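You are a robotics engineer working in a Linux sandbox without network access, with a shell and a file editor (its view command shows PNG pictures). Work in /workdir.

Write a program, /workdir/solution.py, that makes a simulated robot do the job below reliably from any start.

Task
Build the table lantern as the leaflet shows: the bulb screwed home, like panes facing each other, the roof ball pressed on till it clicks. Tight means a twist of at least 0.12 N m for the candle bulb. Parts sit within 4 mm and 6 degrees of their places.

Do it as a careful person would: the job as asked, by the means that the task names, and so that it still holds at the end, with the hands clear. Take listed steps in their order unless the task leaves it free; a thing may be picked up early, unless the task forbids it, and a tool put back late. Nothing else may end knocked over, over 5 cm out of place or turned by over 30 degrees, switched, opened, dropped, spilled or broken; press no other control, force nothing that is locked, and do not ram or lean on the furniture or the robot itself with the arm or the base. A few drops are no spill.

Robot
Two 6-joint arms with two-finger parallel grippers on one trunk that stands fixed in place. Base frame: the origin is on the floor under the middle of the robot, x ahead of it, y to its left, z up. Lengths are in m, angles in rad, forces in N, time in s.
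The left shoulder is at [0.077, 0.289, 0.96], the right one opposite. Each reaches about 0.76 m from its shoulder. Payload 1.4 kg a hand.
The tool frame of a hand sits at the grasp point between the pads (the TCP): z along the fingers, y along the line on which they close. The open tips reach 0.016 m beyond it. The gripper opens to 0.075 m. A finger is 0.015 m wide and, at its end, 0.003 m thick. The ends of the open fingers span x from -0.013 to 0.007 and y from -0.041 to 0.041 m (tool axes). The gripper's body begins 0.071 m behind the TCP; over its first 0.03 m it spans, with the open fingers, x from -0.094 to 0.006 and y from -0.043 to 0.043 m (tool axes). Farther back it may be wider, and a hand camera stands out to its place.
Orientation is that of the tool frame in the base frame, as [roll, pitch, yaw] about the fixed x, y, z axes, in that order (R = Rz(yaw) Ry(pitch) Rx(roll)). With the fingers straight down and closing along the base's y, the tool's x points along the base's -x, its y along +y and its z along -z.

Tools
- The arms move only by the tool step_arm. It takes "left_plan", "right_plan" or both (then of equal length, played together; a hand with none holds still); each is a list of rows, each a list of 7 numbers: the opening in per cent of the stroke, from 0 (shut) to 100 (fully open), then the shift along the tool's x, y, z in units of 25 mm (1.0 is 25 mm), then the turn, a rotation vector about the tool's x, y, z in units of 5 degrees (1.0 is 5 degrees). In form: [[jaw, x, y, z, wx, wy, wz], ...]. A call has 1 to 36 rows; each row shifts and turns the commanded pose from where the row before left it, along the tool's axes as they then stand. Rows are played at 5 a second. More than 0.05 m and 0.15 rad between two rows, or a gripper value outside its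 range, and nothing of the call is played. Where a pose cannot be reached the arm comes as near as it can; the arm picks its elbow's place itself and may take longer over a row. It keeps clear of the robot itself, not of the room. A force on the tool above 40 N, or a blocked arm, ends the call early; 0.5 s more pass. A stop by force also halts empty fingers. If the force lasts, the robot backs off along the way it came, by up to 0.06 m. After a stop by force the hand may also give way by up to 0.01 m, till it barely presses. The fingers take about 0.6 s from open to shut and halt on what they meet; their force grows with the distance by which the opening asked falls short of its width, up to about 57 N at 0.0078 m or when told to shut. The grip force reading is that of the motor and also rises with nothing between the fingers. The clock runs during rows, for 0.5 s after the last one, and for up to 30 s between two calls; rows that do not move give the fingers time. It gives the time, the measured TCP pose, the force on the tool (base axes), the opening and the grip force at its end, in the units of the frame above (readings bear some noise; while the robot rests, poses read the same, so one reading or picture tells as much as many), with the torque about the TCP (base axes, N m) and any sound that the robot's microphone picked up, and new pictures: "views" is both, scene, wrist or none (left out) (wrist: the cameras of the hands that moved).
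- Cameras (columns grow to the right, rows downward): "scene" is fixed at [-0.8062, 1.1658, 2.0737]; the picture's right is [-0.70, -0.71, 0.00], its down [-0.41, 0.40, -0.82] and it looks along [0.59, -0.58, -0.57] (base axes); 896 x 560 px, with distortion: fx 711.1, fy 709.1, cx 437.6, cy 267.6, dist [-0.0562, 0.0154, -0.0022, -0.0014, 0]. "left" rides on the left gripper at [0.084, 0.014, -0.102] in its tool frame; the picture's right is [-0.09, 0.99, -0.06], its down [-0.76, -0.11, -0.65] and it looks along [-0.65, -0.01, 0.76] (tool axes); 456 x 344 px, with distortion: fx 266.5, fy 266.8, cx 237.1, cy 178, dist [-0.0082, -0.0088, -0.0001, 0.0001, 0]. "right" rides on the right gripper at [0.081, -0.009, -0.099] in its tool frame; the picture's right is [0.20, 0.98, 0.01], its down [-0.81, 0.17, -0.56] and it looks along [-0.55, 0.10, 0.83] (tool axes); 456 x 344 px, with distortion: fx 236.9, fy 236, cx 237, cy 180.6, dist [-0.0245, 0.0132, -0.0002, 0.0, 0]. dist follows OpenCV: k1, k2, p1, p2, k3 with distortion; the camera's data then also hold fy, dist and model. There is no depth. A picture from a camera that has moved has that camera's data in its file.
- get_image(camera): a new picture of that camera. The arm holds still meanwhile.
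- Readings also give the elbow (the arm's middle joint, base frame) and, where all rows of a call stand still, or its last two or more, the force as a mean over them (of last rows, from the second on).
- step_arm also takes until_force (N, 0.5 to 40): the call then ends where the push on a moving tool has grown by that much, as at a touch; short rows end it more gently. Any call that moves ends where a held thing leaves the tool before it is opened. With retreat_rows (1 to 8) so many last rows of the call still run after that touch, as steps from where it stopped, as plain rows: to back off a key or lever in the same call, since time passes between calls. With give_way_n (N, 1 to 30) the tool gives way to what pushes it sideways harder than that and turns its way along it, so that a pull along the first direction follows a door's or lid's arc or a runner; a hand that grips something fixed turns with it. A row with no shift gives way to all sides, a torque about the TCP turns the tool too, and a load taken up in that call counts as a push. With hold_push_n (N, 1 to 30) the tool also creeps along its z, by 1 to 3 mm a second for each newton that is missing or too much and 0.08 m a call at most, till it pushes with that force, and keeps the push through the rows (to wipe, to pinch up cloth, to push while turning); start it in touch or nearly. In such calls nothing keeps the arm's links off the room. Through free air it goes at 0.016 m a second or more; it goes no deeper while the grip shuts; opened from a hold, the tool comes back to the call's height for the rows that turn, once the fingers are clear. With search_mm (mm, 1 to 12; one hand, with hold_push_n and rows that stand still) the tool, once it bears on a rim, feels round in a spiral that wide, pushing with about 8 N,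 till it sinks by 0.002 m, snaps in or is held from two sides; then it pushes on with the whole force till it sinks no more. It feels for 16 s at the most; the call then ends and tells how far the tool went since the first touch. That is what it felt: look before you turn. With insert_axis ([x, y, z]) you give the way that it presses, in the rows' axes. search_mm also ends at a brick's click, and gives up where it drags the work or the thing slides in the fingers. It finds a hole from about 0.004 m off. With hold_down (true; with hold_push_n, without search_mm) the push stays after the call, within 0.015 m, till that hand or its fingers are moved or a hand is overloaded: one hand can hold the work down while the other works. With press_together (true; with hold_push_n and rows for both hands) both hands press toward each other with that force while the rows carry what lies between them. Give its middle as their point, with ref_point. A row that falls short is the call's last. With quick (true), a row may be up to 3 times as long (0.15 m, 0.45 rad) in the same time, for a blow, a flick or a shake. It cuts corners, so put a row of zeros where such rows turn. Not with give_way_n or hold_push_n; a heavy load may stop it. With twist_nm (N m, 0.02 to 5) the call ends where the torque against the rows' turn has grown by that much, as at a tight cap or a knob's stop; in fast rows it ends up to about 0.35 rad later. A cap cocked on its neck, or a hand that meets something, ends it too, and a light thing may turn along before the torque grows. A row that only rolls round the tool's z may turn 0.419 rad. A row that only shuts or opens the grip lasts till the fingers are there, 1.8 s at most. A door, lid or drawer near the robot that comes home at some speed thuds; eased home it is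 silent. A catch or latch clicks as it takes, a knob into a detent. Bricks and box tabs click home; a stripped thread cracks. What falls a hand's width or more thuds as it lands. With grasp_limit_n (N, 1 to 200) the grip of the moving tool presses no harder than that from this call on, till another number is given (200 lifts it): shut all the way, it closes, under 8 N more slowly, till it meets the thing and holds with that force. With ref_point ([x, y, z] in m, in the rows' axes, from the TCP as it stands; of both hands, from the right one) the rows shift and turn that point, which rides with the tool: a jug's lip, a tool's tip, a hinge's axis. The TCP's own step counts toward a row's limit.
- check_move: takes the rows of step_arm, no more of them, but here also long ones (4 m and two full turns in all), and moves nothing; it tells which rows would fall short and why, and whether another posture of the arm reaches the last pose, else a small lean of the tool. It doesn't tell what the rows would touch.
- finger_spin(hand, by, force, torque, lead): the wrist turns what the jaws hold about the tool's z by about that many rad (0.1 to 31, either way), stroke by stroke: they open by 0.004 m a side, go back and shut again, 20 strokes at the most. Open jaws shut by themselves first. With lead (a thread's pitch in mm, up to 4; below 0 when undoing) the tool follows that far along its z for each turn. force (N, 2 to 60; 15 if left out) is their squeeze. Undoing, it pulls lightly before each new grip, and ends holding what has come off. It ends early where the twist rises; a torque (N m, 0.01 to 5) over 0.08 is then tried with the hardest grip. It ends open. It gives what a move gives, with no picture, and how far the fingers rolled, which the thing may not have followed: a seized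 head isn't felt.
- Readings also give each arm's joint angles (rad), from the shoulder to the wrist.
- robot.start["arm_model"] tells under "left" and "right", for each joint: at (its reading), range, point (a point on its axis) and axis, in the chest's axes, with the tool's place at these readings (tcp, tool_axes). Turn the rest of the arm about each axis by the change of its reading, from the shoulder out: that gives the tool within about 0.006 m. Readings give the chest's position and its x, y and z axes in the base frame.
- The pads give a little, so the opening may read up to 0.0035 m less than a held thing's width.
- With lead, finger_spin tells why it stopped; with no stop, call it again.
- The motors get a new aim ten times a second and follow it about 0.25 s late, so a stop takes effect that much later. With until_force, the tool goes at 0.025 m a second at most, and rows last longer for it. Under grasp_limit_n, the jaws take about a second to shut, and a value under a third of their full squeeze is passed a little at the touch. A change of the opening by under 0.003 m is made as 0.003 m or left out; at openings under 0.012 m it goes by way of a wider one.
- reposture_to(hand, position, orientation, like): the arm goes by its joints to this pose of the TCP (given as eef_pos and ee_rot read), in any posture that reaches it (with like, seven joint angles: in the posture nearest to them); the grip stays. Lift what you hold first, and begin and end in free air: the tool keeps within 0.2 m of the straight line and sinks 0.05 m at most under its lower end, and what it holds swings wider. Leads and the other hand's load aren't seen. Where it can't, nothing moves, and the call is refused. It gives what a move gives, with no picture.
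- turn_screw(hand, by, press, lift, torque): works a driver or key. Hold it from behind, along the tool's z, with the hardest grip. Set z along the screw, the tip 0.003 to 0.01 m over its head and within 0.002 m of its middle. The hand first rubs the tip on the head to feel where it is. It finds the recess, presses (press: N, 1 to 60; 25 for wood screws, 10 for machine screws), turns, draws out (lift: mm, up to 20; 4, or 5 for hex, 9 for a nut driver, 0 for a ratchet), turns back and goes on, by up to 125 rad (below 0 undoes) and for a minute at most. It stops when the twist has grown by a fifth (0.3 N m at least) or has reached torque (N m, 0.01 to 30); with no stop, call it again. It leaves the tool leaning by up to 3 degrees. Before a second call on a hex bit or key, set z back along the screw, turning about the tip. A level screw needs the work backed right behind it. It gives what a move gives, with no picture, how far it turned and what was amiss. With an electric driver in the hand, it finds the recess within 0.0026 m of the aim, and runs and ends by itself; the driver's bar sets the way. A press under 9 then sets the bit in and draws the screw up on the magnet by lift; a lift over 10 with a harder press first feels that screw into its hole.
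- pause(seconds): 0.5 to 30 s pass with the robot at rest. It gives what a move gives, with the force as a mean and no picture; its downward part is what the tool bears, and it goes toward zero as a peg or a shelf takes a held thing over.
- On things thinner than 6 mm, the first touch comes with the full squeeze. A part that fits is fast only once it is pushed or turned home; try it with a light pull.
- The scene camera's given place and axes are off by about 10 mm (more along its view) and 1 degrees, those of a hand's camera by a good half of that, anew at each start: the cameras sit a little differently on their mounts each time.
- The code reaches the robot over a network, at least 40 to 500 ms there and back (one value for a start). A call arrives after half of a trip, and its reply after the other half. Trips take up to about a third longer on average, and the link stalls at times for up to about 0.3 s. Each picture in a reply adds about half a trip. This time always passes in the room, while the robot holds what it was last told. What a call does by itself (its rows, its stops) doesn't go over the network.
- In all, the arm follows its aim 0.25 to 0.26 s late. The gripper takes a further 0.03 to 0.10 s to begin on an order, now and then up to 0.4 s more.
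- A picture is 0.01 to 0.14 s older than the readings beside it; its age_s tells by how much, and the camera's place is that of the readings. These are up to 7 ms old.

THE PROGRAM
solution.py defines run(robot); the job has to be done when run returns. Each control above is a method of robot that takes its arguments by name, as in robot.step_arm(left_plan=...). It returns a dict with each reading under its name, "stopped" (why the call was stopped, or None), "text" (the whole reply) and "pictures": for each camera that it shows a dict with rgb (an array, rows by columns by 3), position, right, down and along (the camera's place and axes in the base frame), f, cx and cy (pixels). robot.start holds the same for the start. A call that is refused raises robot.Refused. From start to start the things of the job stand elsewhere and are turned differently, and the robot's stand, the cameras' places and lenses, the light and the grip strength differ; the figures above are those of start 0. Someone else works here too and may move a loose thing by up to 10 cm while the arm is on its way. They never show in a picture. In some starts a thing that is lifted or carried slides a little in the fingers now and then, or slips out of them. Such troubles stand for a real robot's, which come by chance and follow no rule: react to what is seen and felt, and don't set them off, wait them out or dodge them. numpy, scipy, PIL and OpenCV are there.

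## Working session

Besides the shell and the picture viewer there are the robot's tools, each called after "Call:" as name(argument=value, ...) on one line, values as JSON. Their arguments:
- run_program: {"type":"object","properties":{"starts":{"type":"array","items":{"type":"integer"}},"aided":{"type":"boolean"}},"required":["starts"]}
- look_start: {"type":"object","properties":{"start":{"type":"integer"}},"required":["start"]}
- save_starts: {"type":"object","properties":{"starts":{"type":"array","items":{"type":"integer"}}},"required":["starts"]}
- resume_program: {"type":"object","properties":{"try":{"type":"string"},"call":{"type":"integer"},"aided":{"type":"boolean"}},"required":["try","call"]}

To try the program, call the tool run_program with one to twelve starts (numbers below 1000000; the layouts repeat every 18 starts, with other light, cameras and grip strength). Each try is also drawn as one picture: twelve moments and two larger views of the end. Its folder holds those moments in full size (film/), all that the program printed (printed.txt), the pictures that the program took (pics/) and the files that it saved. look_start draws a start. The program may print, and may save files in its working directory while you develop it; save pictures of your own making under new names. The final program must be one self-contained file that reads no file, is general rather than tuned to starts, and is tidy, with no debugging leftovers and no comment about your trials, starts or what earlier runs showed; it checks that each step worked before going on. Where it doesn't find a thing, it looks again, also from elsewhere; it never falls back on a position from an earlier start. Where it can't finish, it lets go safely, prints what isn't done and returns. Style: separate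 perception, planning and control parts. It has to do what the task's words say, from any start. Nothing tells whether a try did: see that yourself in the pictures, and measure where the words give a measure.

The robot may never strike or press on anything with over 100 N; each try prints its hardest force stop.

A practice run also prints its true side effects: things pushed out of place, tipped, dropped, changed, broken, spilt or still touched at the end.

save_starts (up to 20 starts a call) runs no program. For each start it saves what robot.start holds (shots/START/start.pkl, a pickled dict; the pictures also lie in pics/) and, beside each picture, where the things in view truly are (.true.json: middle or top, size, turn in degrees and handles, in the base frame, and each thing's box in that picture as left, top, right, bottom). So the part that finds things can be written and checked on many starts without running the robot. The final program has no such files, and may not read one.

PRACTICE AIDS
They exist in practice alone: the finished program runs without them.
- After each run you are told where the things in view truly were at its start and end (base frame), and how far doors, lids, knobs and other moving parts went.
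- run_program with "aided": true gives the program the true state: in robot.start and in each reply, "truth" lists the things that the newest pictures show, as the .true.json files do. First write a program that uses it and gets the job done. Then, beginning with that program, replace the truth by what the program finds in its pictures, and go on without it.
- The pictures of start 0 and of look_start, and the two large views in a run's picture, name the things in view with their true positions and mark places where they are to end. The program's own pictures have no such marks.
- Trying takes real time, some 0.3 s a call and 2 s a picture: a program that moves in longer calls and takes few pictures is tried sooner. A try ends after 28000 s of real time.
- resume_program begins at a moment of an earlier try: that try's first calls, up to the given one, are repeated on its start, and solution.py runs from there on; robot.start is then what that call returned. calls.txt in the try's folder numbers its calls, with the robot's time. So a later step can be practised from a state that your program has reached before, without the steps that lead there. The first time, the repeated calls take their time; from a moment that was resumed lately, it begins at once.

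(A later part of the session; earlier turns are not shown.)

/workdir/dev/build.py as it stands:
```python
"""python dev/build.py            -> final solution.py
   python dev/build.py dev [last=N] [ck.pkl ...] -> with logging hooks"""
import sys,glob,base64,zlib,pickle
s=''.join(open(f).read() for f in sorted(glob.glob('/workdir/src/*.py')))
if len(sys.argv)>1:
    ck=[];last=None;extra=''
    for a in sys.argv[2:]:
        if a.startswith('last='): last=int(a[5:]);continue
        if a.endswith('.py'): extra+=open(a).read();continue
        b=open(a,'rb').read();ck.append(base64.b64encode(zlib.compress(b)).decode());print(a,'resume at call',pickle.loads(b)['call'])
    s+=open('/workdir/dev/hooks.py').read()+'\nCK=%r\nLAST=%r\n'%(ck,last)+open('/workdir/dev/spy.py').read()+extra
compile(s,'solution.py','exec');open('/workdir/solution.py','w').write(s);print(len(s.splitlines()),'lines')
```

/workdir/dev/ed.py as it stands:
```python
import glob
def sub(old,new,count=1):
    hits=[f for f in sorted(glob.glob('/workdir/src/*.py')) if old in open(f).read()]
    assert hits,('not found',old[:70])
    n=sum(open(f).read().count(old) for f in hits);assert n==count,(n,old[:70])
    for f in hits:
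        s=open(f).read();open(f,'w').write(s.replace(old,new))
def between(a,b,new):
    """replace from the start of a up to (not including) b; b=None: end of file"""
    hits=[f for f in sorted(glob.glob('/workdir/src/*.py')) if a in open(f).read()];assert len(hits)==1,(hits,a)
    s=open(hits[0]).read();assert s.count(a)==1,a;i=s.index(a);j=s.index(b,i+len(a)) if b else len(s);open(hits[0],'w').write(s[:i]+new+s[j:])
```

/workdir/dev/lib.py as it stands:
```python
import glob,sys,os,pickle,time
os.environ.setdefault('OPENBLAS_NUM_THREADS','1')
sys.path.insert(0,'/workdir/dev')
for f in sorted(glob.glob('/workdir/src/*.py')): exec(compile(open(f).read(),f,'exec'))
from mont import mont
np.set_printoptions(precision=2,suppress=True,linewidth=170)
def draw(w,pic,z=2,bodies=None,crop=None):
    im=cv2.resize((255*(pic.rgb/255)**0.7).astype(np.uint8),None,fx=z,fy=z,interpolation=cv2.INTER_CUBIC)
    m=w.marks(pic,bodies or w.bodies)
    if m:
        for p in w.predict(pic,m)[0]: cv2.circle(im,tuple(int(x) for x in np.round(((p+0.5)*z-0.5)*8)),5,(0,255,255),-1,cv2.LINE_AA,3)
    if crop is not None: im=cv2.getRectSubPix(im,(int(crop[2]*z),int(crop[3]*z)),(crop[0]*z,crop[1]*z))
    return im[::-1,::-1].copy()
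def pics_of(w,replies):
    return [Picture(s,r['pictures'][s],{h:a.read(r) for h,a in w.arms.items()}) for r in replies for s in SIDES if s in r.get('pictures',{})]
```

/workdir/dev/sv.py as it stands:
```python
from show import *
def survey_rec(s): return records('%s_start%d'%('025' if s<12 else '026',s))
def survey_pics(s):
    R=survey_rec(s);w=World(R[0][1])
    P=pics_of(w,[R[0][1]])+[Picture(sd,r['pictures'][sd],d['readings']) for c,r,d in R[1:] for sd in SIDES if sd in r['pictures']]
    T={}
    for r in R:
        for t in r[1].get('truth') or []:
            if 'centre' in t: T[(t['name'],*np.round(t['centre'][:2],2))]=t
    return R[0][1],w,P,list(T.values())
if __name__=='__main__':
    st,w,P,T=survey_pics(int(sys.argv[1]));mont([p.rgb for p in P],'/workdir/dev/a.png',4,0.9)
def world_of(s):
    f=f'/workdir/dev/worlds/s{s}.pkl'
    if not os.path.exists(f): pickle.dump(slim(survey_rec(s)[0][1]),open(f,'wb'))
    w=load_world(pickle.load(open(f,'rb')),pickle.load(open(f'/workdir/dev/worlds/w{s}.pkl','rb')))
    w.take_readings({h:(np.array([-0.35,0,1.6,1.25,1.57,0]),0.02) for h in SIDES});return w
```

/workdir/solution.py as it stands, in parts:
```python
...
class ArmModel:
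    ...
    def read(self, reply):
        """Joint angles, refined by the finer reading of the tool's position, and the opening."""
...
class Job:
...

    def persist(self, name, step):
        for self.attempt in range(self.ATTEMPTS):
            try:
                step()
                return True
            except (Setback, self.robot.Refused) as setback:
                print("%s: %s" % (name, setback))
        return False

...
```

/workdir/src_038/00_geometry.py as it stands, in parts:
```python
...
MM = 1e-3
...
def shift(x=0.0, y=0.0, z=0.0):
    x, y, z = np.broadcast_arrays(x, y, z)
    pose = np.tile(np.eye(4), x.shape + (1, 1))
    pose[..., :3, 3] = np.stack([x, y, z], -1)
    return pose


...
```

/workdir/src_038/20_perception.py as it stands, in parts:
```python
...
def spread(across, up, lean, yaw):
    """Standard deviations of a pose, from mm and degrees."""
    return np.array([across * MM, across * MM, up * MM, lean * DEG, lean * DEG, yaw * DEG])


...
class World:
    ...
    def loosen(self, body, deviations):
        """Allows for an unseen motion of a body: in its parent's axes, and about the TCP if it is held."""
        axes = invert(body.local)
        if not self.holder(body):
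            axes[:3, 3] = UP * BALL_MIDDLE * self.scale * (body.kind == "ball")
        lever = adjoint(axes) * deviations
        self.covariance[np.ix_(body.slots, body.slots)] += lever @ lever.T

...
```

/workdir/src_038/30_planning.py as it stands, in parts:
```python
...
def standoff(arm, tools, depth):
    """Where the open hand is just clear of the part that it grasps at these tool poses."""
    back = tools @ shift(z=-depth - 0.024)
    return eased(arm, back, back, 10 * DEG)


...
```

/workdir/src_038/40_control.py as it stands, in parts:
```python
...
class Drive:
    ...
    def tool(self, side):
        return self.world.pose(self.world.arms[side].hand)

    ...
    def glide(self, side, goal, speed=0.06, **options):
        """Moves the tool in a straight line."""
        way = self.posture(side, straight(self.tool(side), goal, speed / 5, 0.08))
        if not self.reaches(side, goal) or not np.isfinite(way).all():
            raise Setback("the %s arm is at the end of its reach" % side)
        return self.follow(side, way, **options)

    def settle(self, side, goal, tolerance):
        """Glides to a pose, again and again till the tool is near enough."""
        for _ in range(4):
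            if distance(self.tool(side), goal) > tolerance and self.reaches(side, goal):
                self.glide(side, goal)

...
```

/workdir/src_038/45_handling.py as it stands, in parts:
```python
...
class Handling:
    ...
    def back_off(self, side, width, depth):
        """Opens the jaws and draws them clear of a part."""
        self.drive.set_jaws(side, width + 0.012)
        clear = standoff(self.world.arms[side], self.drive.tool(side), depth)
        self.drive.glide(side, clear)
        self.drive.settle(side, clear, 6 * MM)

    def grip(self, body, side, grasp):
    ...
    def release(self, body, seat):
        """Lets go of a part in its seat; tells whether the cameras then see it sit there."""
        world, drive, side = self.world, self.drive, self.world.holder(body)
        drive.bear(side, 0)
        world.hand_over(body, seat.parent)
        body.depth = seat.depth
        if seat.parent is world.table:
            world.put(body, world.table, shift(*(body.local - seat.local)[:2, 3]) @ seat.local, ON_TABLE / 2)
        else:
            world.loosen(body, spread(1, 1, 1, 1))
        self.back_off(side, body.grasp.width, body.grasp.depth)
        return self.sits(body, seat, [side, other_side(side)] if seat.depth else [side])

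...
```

```bash
cd /workdir; sed -n '/^class Picture/,/^class Body/p' src/20_perception.py | head -100; grep -n "\.project(\|\.shows(" src/*.py | cut -c1-170; grep -o '"dist": *\[[^]]*\]' <(tr -d '\n' < runs/038_start88/pics/000_left.json)
```

```text
class Picture:
    """A hand camera's picture with the readings that go with it."""

    def __init__(self, side, data, readings):
        self.side, self.readings, self.rgb = side, readings, np.asarray(data["rgb"])
        self.focal = np.array([data["f"], data.get("fy", data["f"])])
        self.centre = np.array([data["cx"], data["cy"]])
        self.distortion = np.array(data.get("dist", np.zeros(5)))
        self.size = np.array(self.rgb.shape[1::-1])
        self.light = cv2.GaussianBlur(((self.rgb + np.float32(6)) / 100) ** 2.2, (0, 0), 0.5)
        self.grain = edge_grain(self.light)
        brightest = cv2.dilate(cv2.blur(np.float32(self.rgb.max(2)), (3, 3)), disc(3))
        self.legible = np.clip(brightest / 12 - 1, 0.1, 1)      # no edge can be told in the dark

    def project(self, points):
        """Pixels of points in the camera's axes."""
        flat = np.clip(points[..., :2] / np.maximum(points[..., 2:], MM), -1.7, 1.7)
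        k1, k2, p1, p2 = self.distortion[:4]
        r2 = (flat ** 2).sum(-1, keepdims=True)
        skew = 2 * flat.prod(-1, keepdims=True) * (p1, p2) + (r2 + 2 * flat ** 2) * (p2, p1)
        return (flat * (1 + k1 * r2 + k2 * r2 ** 2) + skew) * self.focal + self.centre

    def shows(self, points):
        pixels = self.project(points)
        return ((pixels > 4) & (pixels < self.size - 5)).all(-1) & (points[..., 2] > 0.02)

    def colours(self, points):
        return sample(self.rgb, self.project(points)[None])[0].astype(float)

    def edges_across(self, pixels, normals, reach):
        """Offsets and strengths (0 to 1) of the clearest edges along each normal."""
        offsets = np.arange(-reach - 1.5, reach + 1.6, 0.5)
        line = pixels[:, None] + offsets[:, None] * normals[:, None]
        along = (normals[:, ::-1] * (1, -1))[:, None]
        profile = np.mean([sample(self.light, line + k * along) for k in (-2, -1, 0, 1, 2)], 0)
        slope = norm(profile[:, 3:] - profile[:, :-3], axis=2)
        contrast = (65 * slope / norm(profile[:, 3:] + profile[:, :-3], axis=2) ** 0.67)[:, 1:-1]
        before, here, after = slope[:, :-2], slope[:, 1:-1], slope[:, 2:]
        found = offsets[2:-3] + 0.25 + 0.25 * (before - after) / (before - 2 * here + after - 1e-9)
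        peak = (here >= before) & (here > after) & (contrast > 2)
        strength = peak * contrast ** 2 / (contrast ** 2 + 30)
        best = np.argsort(-strength, 1)[:, :4]
        return np.take_along_axis(found * peak, best, 1), np.take_along_axis(strength, best, 1)


def sample(image, pixels):
    return cv2.remap(image, pixels.astype(np.float32), None, cv2.INTER_LINEAR,
                     borderMode=cv2.BORDER_REPLICATE)


def edge_grain(light):
    """For each pixel the doubled direction of its gradient, of length near 1 on a clear edge."""
    image = np.cbrt(light) * 140
    dx, dy = cv2.Sobel(image, -1, 1, 0) / 8, cv2.Sobel(image, -1, 0, 1) / 8
    power = (dx * dx + dy * dy).sum(2) + 50
    grain = np.dstack([(dx * dx - dy * dy).sum(2) / power, 2 * (dx * dy).sum(2) / power])
    return cv2.GaussianBlur(grain, (0, 0), 1.3)


def doubled(normals):
    x, y = np.moveaxis(normals, -1, 0)
    return np.stack([x * x - y * y, 2 * x * y], -1)


class Body:
src/20_perception.py:30:        pixels = self.project(points)
src/20_perception.py:34:        return sample(self.rgb, self.project(points)[None])[0].astype(float)
src/20_perception.py:327:        seen = picture.shows(apply(invert(view), points))
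src/20_perception.py:358:            pixels = picture.project(spots)
src/20_perception.py:359:            along = picture.project(apply(pose, (points + 0.1 * steps) * size)) - pixels
src/25_search.py:62:                pixels = picture.project(apply(invert(view), points).astype(np.float32))
"dist": [0.0095, -0.0344, -0.0007, 0.0004, 0]
```

```bash
cd /workdir; sed -n '/^def track/,/^def missing/p' src/25_search.py; sed -n '/    def put(/,/    def take_readings/p' src/20_perception.py | head -40; W=175 dev/l.sh 038_start107 592 660 | grep -E "choose|SETB|grasp|in hand" | sed -E 's/( 0\.[0-9]{2}){9,}/ .../' ; W=140 dev/l.sh 038_start107 660 676
```

```text
def track(world, picture, body):
    """Fits a thing and what it bears; if the edges aren't there, it allows for ever more motion."""
    if world.holder(body):
        motion, good, telling_amount = sliding(body), 0.88, 10
    else:
        motion = ON_TABLE if world.lies_loose(body) else spread(1, 1, 1, 1)
        good, telling_amount = least_share(body) + 0.2, 20
    before, best, kept = world.snapshot(), Match(-1, 0), None
    for allowance in (0, 1, 3.5):
        world.loosen(body, motion * allowance)
        match = verdict(world, body, world.fit(picture, riders(world, body)))
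        if match.share > best.share + 0.04 + (0.3 + 0.1 * allowance) / np.sqrt(match.amount + 1):
            best, kept = match, world.snapshot()
        world.restore(before)
        if best.share > good or best.amount < telling_amount:
            break
    if best.share > least_share(body) and best.amount > 6:
        world.restore(kept)
        body.lost = False
    return best


def sliding(body):
    """How a part may shift between the pads."""
    swivel = 3 if body.kind in ROUND_KINDS else 0.5
    return np.array([1.5 * MM, 0.3 * MM, 1.5 * MM, swivel * DEG, (1 + swivel) * DEG, swivel * DEG])


def missing(body, match):
    def put(self, body, parent, local, deviations):
        body.parent, body.local, body.lost, self.cache = parent, local, False, {}
        self.covariance[body.slots, :] = self.covariance[:, body.slots] = 0
        self.loosen(body, deviations)

    def hand_over(self, body, parent):
        """Lets a body ride on another parent from now on, keeping what is known of its pose."""
        pose, before = self.frame(body)
        body.parent, body.local = parent, invert(self.pose(parent)) @ pose
        body.local[:3, 3] /= self.scale if parent.in_kit else 1
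        self.cache = {}
        change = np.eye(len(self.covariance))
        change[body.slots] += adjoint(invert(pose)) @ (before - self.frame(body)[1])
        self.covariance = change @ self.covariance @ change.T

    def take_readings(self, readings):
[607] choose ball ... -> 8.7 [ 283.3 -297.8 740.5 16.9 85.1 -18.7]
[613] choose ball ... -> 0 [ 283.3 -297.9 740.5 16.9 85.1 -18.7]
[642] choose ball ... -> 60.0 [ 438.2 -235.6 737.8 -52 74.3 57.2]
[642] SETBACK it is not clear which way the ball points
[648] choose ball ... -> 66.0 [ 437.8 -235.3 737.9 -54.8 72.9 60.2]
[653] grasp err [-0.7 -0.1 1.4 0.2 0 -0.1] TRUTH [0.456,-0.216,0.742] est-true [-13 -7 -3.] yaw -37.0 tilt 85
[658] in hand [ 1.2 0.1 -0.9 -3.6 1.3 6.3]
[660]  r 36 t1711 [ 417.9 160.5 1024.3] [0.6,-0.9,1.5] w18.9 59.8
[661] look r scen 0.75/18 ball 0.90/59 d[ 0.9 1.3 0.1 4.3 -2.3 -0.6]
[661] in hand [ 1.7 0.2 -0.7 -2.8 -0.8 10.7]
[662]  l 30 t1718 [ 371.6 226.5 1036.3] [0.4,-0.3,-0.2] w3.0 0.1
[663] look l scen 0.90/134 ball 0.90/15 d[-0.3 0 -0.2 0.1 -0.1 -0.2]
[666]  r 12 t1722 [ 419.7 161.5 1011.2] [0.1,-0.5,1.6] w18.8 60.0
[667] look r scen 0.84/37 ball 0.96/58 d[ 0.4 0.5 0.2 1.3 -0.2 0 ]
[668] look l scen 0.90/134 ball 0.95/14 d[-0.1 0 -0.1 0 0 0 ]
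[668] POKE
[669]  r 15 t1726 [417.4 160.8 996.9] [-0.6,-1.1,2.0] w17.7 60.1
[670]  r 12 t1729 [ 418.3 161.2 1002.6] [0.1,-0.1,1.5] w17.7 60.1
[671] look r scen 0.95/41 ball 0.89/55 d[ 0.6 4.5 -0.7 13.8 -0.1 -1.1]
[672] look l scen 0.91/133 ball 0.88/14 d[-0.3 -0.1 -0.1 0.2 -0.2 -0.6]
[672] POKE
[673]  r 15 t1733 [416.5 160.8 995.2] [-0.5,-0.5,1.8] w17.7 60.5
[674]  r 12 t1736 [ 414.8 160.7 1005.2] [0.4,-0.1,1.7] w17.7 59.8
[675] look r scen 0.70/53 ball 0.91/55 d[ 0.4 0 0 0 -0.6 0.3]
[676] look l scen 0.89/134 ball 0.88/18 d[-0.2 0 -0.1 0 0 -0.1]
[676] POKE
```

```bash
cd /workdir/dev; cat > e.py <<'EOF'
from ed import *
sub("""        r2 = (flat ** 2).sum(-1, keepdims=True)
""","""        r2 = np.minimum((flat ** 2).sum(-1, keepdims=True), 2)      # the lens model holds only in view
""")
sub("""        else:
            world.loosen(body, spread(1, 1, 1, 1))
        self.back_off(""","""        else:
            world.allow_sinking(body, (body.local - seat.local)[2, 3])
        self.back_off(""")
sub("""    def take_readings(self, readings):
""","""    def allow_sinking(self, body, drop):
        \"\"\"A part that was let go above the bottom of its seat may have sunk by up to drop.\"\"\"
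        body.local, self.cache = shift(z=-drop / 2) @ body.local, {}
        self.loosen(body, spread(1, 1 + abs(drop) / 2, 1, 1))

    def take_readings(self, readings):
""")
sub("""        clear = standoff(self.world.arms[side], self.drive.tool(side), depth)
        self.drive.glide(side, clear)
        self.drive.settle(side, clear, 6 * MM)
""","""        self.drive.settle(side, standoff(self.world.arms[side], self.drive.tool(side), depth), 6 * MM)
""")
EOF
python e.py; cd ..; cat src/00_geometry.py; sed -n '1,/^def track/p' src/25_search.py | grep -nE '^(def|class|    def) |#' | cut -c1-150
```

```text
"""Builds the table lantern with two arms, guided by the hand cameras.

The file has five parts: geometry, part shapes, perception, planning and control; the job itself
comes last. Perception fits edge models of the parts to the pictures and keeps one joint estimate
of the parts' poses, the kit's size and the errors of the arms' own readings.
"""
import functools
import itertools
import re
from collections import namedtuple

import cv2
import numpy as np
from numpy.lib.stride_tricks import sliding_window_view
from numpy.linalg import norm
from scipy.optimize import linear_sum_assignment
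from scipy.spatial import ConvexHull, cKDTree
from scipy.spatial.transform import Rotation

MM = 1e-3
DEG = np.pi / 180
QUARTER = np.pi / 2
SIDES = ("left", "right")
UP = np.array([0.0, 0.0, 1.0])


class Setback(Exception):
    """A step did not work out; the message says what was seen."""


def other_side(side):
    return SIDES[side == "left"]


# ==================================================================================================
# Geometry. Poses are 4 x 4 matrices; most functions also take stacks of them.
# ==================================================================================================

def shift(x=0.0, y=0.0, z=0.0):
    x, y, z = np.broadcast_arrays(x, y, z)
    pose = np.tile(np.eye(4), x.shape + (1, 1))
    pose[..., :3, 3] = np.stack([x, y, z], -1)
    return pose


def turn(axis, angle):
    """Rotation about the axis named "x", "y" or "z"."""
    i, j = {"x": (1, 2), "y": (2, 0), "z": (0, 1)}[axis]
    pose = np.tile(np.eye(4), np.shape(angle) + (1, 1))
    pose[..., i, i] = pose[..., j, j] = np.cos(angle)
    pose[..., j, i] = np.sin(angle)
    pose[..., i, j] = -np.sin(angle)
    return pose


def make_pose(rotation, position):
    pose = shift(*position)
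    pose[:3, :3] = Rotation.from_matrix(rotation).as_matrix()
    return pose


def invert(pose):
    return np.linalg.inv(pose)


def apply(pose, points):
    """Points (n x 3) carried by a pose, or by each pose of a stack."""
    return np.asarray(points) @ np.swapaxes(pose[..., :3, :3], -1, -2) + pose[..., None, :3, 3]


def to_local(pose, point):
    return (point - pose[:3, 3]) @ pose[:3, :3]


def from_vector(vector):
    pose = shift(*vector[:3])
    pose[:3, :3] = cv2.Rodrigues(np.array(vector[3:], float))[0]
    return pose


def to_vector(pose):
    return np.r_[pose[:3, 3], Rotation.from_matrix(pose[:3, :3]).as_rotvec()]


def adjoint(pose):
    """Maps a small motion in a pose's own axes to the same motion about the base's origin."""
    rotation, (x, y, z) = pose[:3, :3], pose[:3, 3]
    matrix = np.zeros((6, 6))
    matrix[:3, :3] = matrix[3:, 3:] = rotation
    matrix[:3, 3:] = np.array([[0, -z, y], [z, 0, -x], [-y, x, 0]]) @ rotation
    return matrix


def unit(vectors):
    return vectors / (norm(vectors, axis=-1, keepdims=True) + 1e-12)


def distance(a, b):
    return norm((a - b)[..., :3, 3], axis=-1)


def distance_across(a, b):
    """How far two poses are apart, seen from above."""
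    return norm((a - b)[..., :2, 3], axis=-1)


def yaw_of(pose):
    return np.arctan2(pose[..., 1, 0], pose[..., 0, 0])


def lean_of(pose):
    return np.arccos(np.clip(pose[..., 2, 2], -1, 1))


def wrap(angle, period=2 * np.pi):
    return (angle + period / 2) % period - period / 2


def grid(*axes):
    """All combinations of the given values, as one flat array for each argument."""
    return [values.ravel() for values in np.meshgrid(*axes, indexing="ij")]


def attitude(heading, tilt):
    """Tool orientation: the fingers lean by tilt from straight down toward the heading."""
    return turn("z", heading) @ turn("y", np.pi - np.asarray(tilt))


def straight(start, goal, step, turn_step):
    """Evenly spaced poses from just after start up to goal."""
    motion = to_vector(invert(start) @ goal)
    count = int(max(norm(motion[:3]) / step, norm(motion[3:]) / turn_step)) + 1
    return np.array([start @ from_vector(motion * (i + 1) / count) for i in range(count)])


class Kinematics:
    """One arm as its readings describe it: a yaw joint, three pitch joints, a yaw and a roll."""

    SQUARE = np.array([0, 0, QUARTER, 0, QUARTER, 0])

    def __init__(self, model, chest):
        moving = [i for i, axis in enumerate(model["axis"]) if any(axis)]
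        self.low, self.high = np.array(model["range"])[moving].T
        pose, points, axes = shift(*chest), [], []
        for i, angle in zip(moving, self.SQUARE):
            point, axis = np.array(model["point"][i]), unit(np.array(model["axis"][i]))
            points.append(apply(pose, [point])[0])
            axes.append(pose[:3, :3] @ axis)
            swing = from_vector(np.r_[0, 0, 0, axis * (angle - model["at"][i])])
            pose = pose @ shift(*point) @ swing @ shift(*-point)
        wrist = np.array([points[4][0], points[0][1], points[3][2]])
        self.signs = np.round(np.sum(axes, 1))
        self.base = np.r_[points[0][:2], points[1][2]]
        self.links = np.diff([np.zeros(3), self.base, *points[1:4], wrist, wrist], axis=0)
        self.links[1:, 1] = 0
        self.tool = shift(*(apply(pose, [model["tcp"]])[0] - wrist)) @ turn("y", QUARTER)

    def frames(self, joints):
        """The frames of the six joints and of the tool."""
        angles = (joints - self.SQUARE) * self.signs
        frames = [np.eye(4)]
        for i, axis in enumerate("zyyyzx"):
            frames.append(frames[-1] @ shift(*self.links[i]) @ turn(axis, angles[..., i]))
        return frames[1:] + [frames[-1] @ self.tool]

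    def forward(self, joints):
        return self.frames(joints)[-1]

    def screws(self, joints):
        """Column by column, the motion about the base's origin that each joint causes."""
        frames = np.array(self.frames(joints)[:6])
        axes = frames[range(6), :3, [2, 1, 1, 1, 2, 0]] * self.signs[:, None]
        return np.c_[np.cross(frames[:, :3, 3], axes), axes].T

    def jacobian(self, joints, point):
        return adjoint(shift(*-point)) @ self.screws(joints)

    def inverse(self, pose):
        """Joint angles with the elbow up; NaN where the pose is too far away."""
        wrist = pose @ invert(self.tool)
        x, y, z = np.moveaxis(wrist[..., :3, 3] - self.base, -1, 0)
        yaw = np.arctan2(y, x)
        hand = turn("z", -yaw) @ wrist
        pitch = np.arctan2(-hand[..., 2, 0], hand[..., 0, 0])
        swing = np.arcsin(np.clip(hand[..., 1, 0], -1, 1))
        roll = np.arctan2(-hand[..., 1, 2], hand[..., 1, 1])
        out = np.hypot(x, y) - self.links[1, 0] - self.links[4, 0] * np.cos(pitch)
        up = z + self.links[4, 0] * np.sin(pitch)
        upper, fore = norm(self.links[2]), norm(self.links[3])
        cosine = (out ** 2 + up ** 2 - upper ** 2 - fore ** 2) / (2 * upper * fore)
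        bend = np.arccos(np.where(abs(cosine) < 1, cosine, np.nan))
        shoulder = np.arctan2(out, up) - np.arctan2(fore * np.sin(bend), upper + fore * cosine)
        elbow = bend - np.arctan2(self.links[3, 0], self.links[3, 2])
        angles = np.stack([yaw, shoulder, elbow, pitch - shoulder - elbow, swing, roll], -1)
        return angles * self.signs + self.SQUARE

    def in_rows(self, start, way):
        """A way from a start, kept within the joints' ranges and in steps that are short enough."""
        way = np.r_[[start], np.clip(way, self.low + 0.005, self.high - 0.005)]
        lengths = norm(self.steps(way).reshape(-1, 2, 3), axis=2) / (0.04, 0.13)
        return np.concatenate([np.linspace(a, b, int(length) + 2)[1:]
                               for a, b, length in zip(way, way[1:], lengths.max(1))])

    def steps(self, way):
        """The tool's shifts and turns, in its own axes, from each posture to the next."""
        poses = self.forward(way)
        return np.array([to_vector(step) for step in invert(poses[:-1]) @ poses[1:]])

    def room(self, joints):
        """The angle left to the nearest joint limit or to a stretched elbow; below 0 if none."""
        stretched = np.arctan2(self.links[3, 2], self.links[3, 0]) + 0.15
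        low = np.maximum(self.low, [-np.inf, -np.inf, stretched, -np.inf, 0.3, -np.inf])
        high = np.minimum(self.high, [np.inf, np.inf, 2.75, np.inf, np.pi - 0.3, np.inf])
        return np.nan_to_num(np.minimum(joints - low, high - joints).min(-1), nan=-1.0)
3:def level_grain(light, _):
7:def upright_grain(light, outward):
12:def brass_and_grain(light, _):
14:    def opened(image, radius):
22:def disc(radius):
26:def correlate(image, template):
31:class Search:
36:    def __init__(self, world, pictures):
40:    def each(self, pictures=None):
48:    def plane(self, level):
51:    def from_above(self, levels, feature, ignore=(), masks=None):
69:    def unexplained(self, picture):
76:    def cues(self, body, rest):
82:            if part is not body and part.kind == "pane":    # its lean in the rack is not known yet
98:    def peaks(self, scores, count, least):
102:    def ball_places(self, ball):
115:    def places(self, body, rest=np.eye(4), sizes=(1,), count=4):
134:    def leaning_places(self, body, rest):
161:    def fit(self, bodies, most=None, least=0.5):
171:    def choose(self, body, poses, deviations, least=0.6, most=4):
185:    def lean_panes(self, rack):
193:    def tint(self, body, pose):
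205:def note_grooves(world, picture, post):
223:def groove_certainty(post):
228:def turn_to_grooves(world, post):
244:def lay_out_kit(world):
255:def find_anchor(search):
269:def refit(search):
275:def find_large_things(search):
286:def refine_kit(search):
305:def locate(search, body):
315:        world.put(body, world.table, poses[0], ROLLING)     # failing all else, the spot to look at next
322:    if body.kind == "pane rack":        # the panes' lean leaves its place along the row in doubt
329:def find_fallen(search, body):
349:def end_for_end(world, pose, length):
353:def telling(world, body):
358:def riders(world, body):
364:def verdict(world, body, matches):
368:def least_share(body):
373:def track(world, picture, body):
```

```bash
cd /workdir/dev; cat > e.py <<'EOF'
from ed import *
sub("""    def persist(self, name, step):
        for self.attempt""","""    def persist(self, name, step):
        \"\"\"Tries a step till it works; a fit or a plan that has no solution counts as a setback, too.\"\"\"
        for self.attempt""")
sub("except (Setback, self.robot.Refused) as setback:","except (Setback, self.robot.Refused, ValueError) as setback:")
EOF
python e.py; (timeout 400 python dry.py 5 12 > /tmp/d1.txt 2>&1 &); timeout 400 python dry.py 13 17 2>&1 | cut -c1-100; sleep 12; cut -c1-100 /tmp/d1.txt; cd ..; python dev/build.py; cp -r src src_039
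python - <<'EOF'
import ast,re,collections
s=open('/workdir/solution.py').read();t=ast.parse(s);words=collections.Counter(re.findall(r'\w+',s))
names=[n.name for n in ast.walk(t) if isinstance(n,(ast.FunctionDef,ast.ClassDef))]+[n.id for n in ast.walk(t) if isinstance(n,ast.Name) and isinstance(n.ctx,ast.Store)]+[a.asname or a.name for n in ast.walk(t) if isinstance(n,(ast.Import,ast.ImportFrom)) for a in n.names]
print('unused:',sorted({n for n in names if words[n]<2}));print('longest line',max(map(len,s.splitlines())))
EOF
grep -nEi 'truth|pickle|open\(|print\(|sleep|debug|todo|trial|earlier run|start [0-9]' solution.py | cut -c1-140
```

```text
The lantern is built.
13 66s sim 1514 calls 487 frR20>pl plR10>ta frR35>ta buL1(33)>pl i14 poL15(33)>pl poL15(36)>pl poL22
The lantern is built.
17 27s sim 1408 calls 467 frL25>pl plL30>ta frL35>ta buL0(36)>pl i13 poL15(33)>pl poL22(26)>pl poL30
The lantern is built.
5 54s sim 1515 calls 486 frR30>pl plR0>ta frR35>ta buR1(33)>pl i14 i14 poL15(36)>pl poL7(36)>pl poL7
The lantern is built.
12 48s sim 1613 calls 519 frR25>pl plR0>ta frR30>ta buL20(26)>pl i16 i11 i12 poR45(23)>pl poR7 poL45
2638 lines
unused: []
longest line 120
858:        trials = np.array(grid(*[np.linspace(-3, 3, 2 * int(min(size, 14) * 2) + 1) * (size >= 0.5)
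860:        trials = trials[norm(trials, axis=1) < 3.3]
864:        for chunk in np.array_split(trials.astype(np.float32), len(trials) // 4000 + 1):
868:        return modes @ trials[np.argmax(np.concatenate(scores) - 0.004 * (trials ** 2).sum(1))]
2500:        print("Not done: " + ", ".join(name for name, _ in steps) if steps else "The lantern is built.")
2509:                print("%s: %s" % (name, setback))
```

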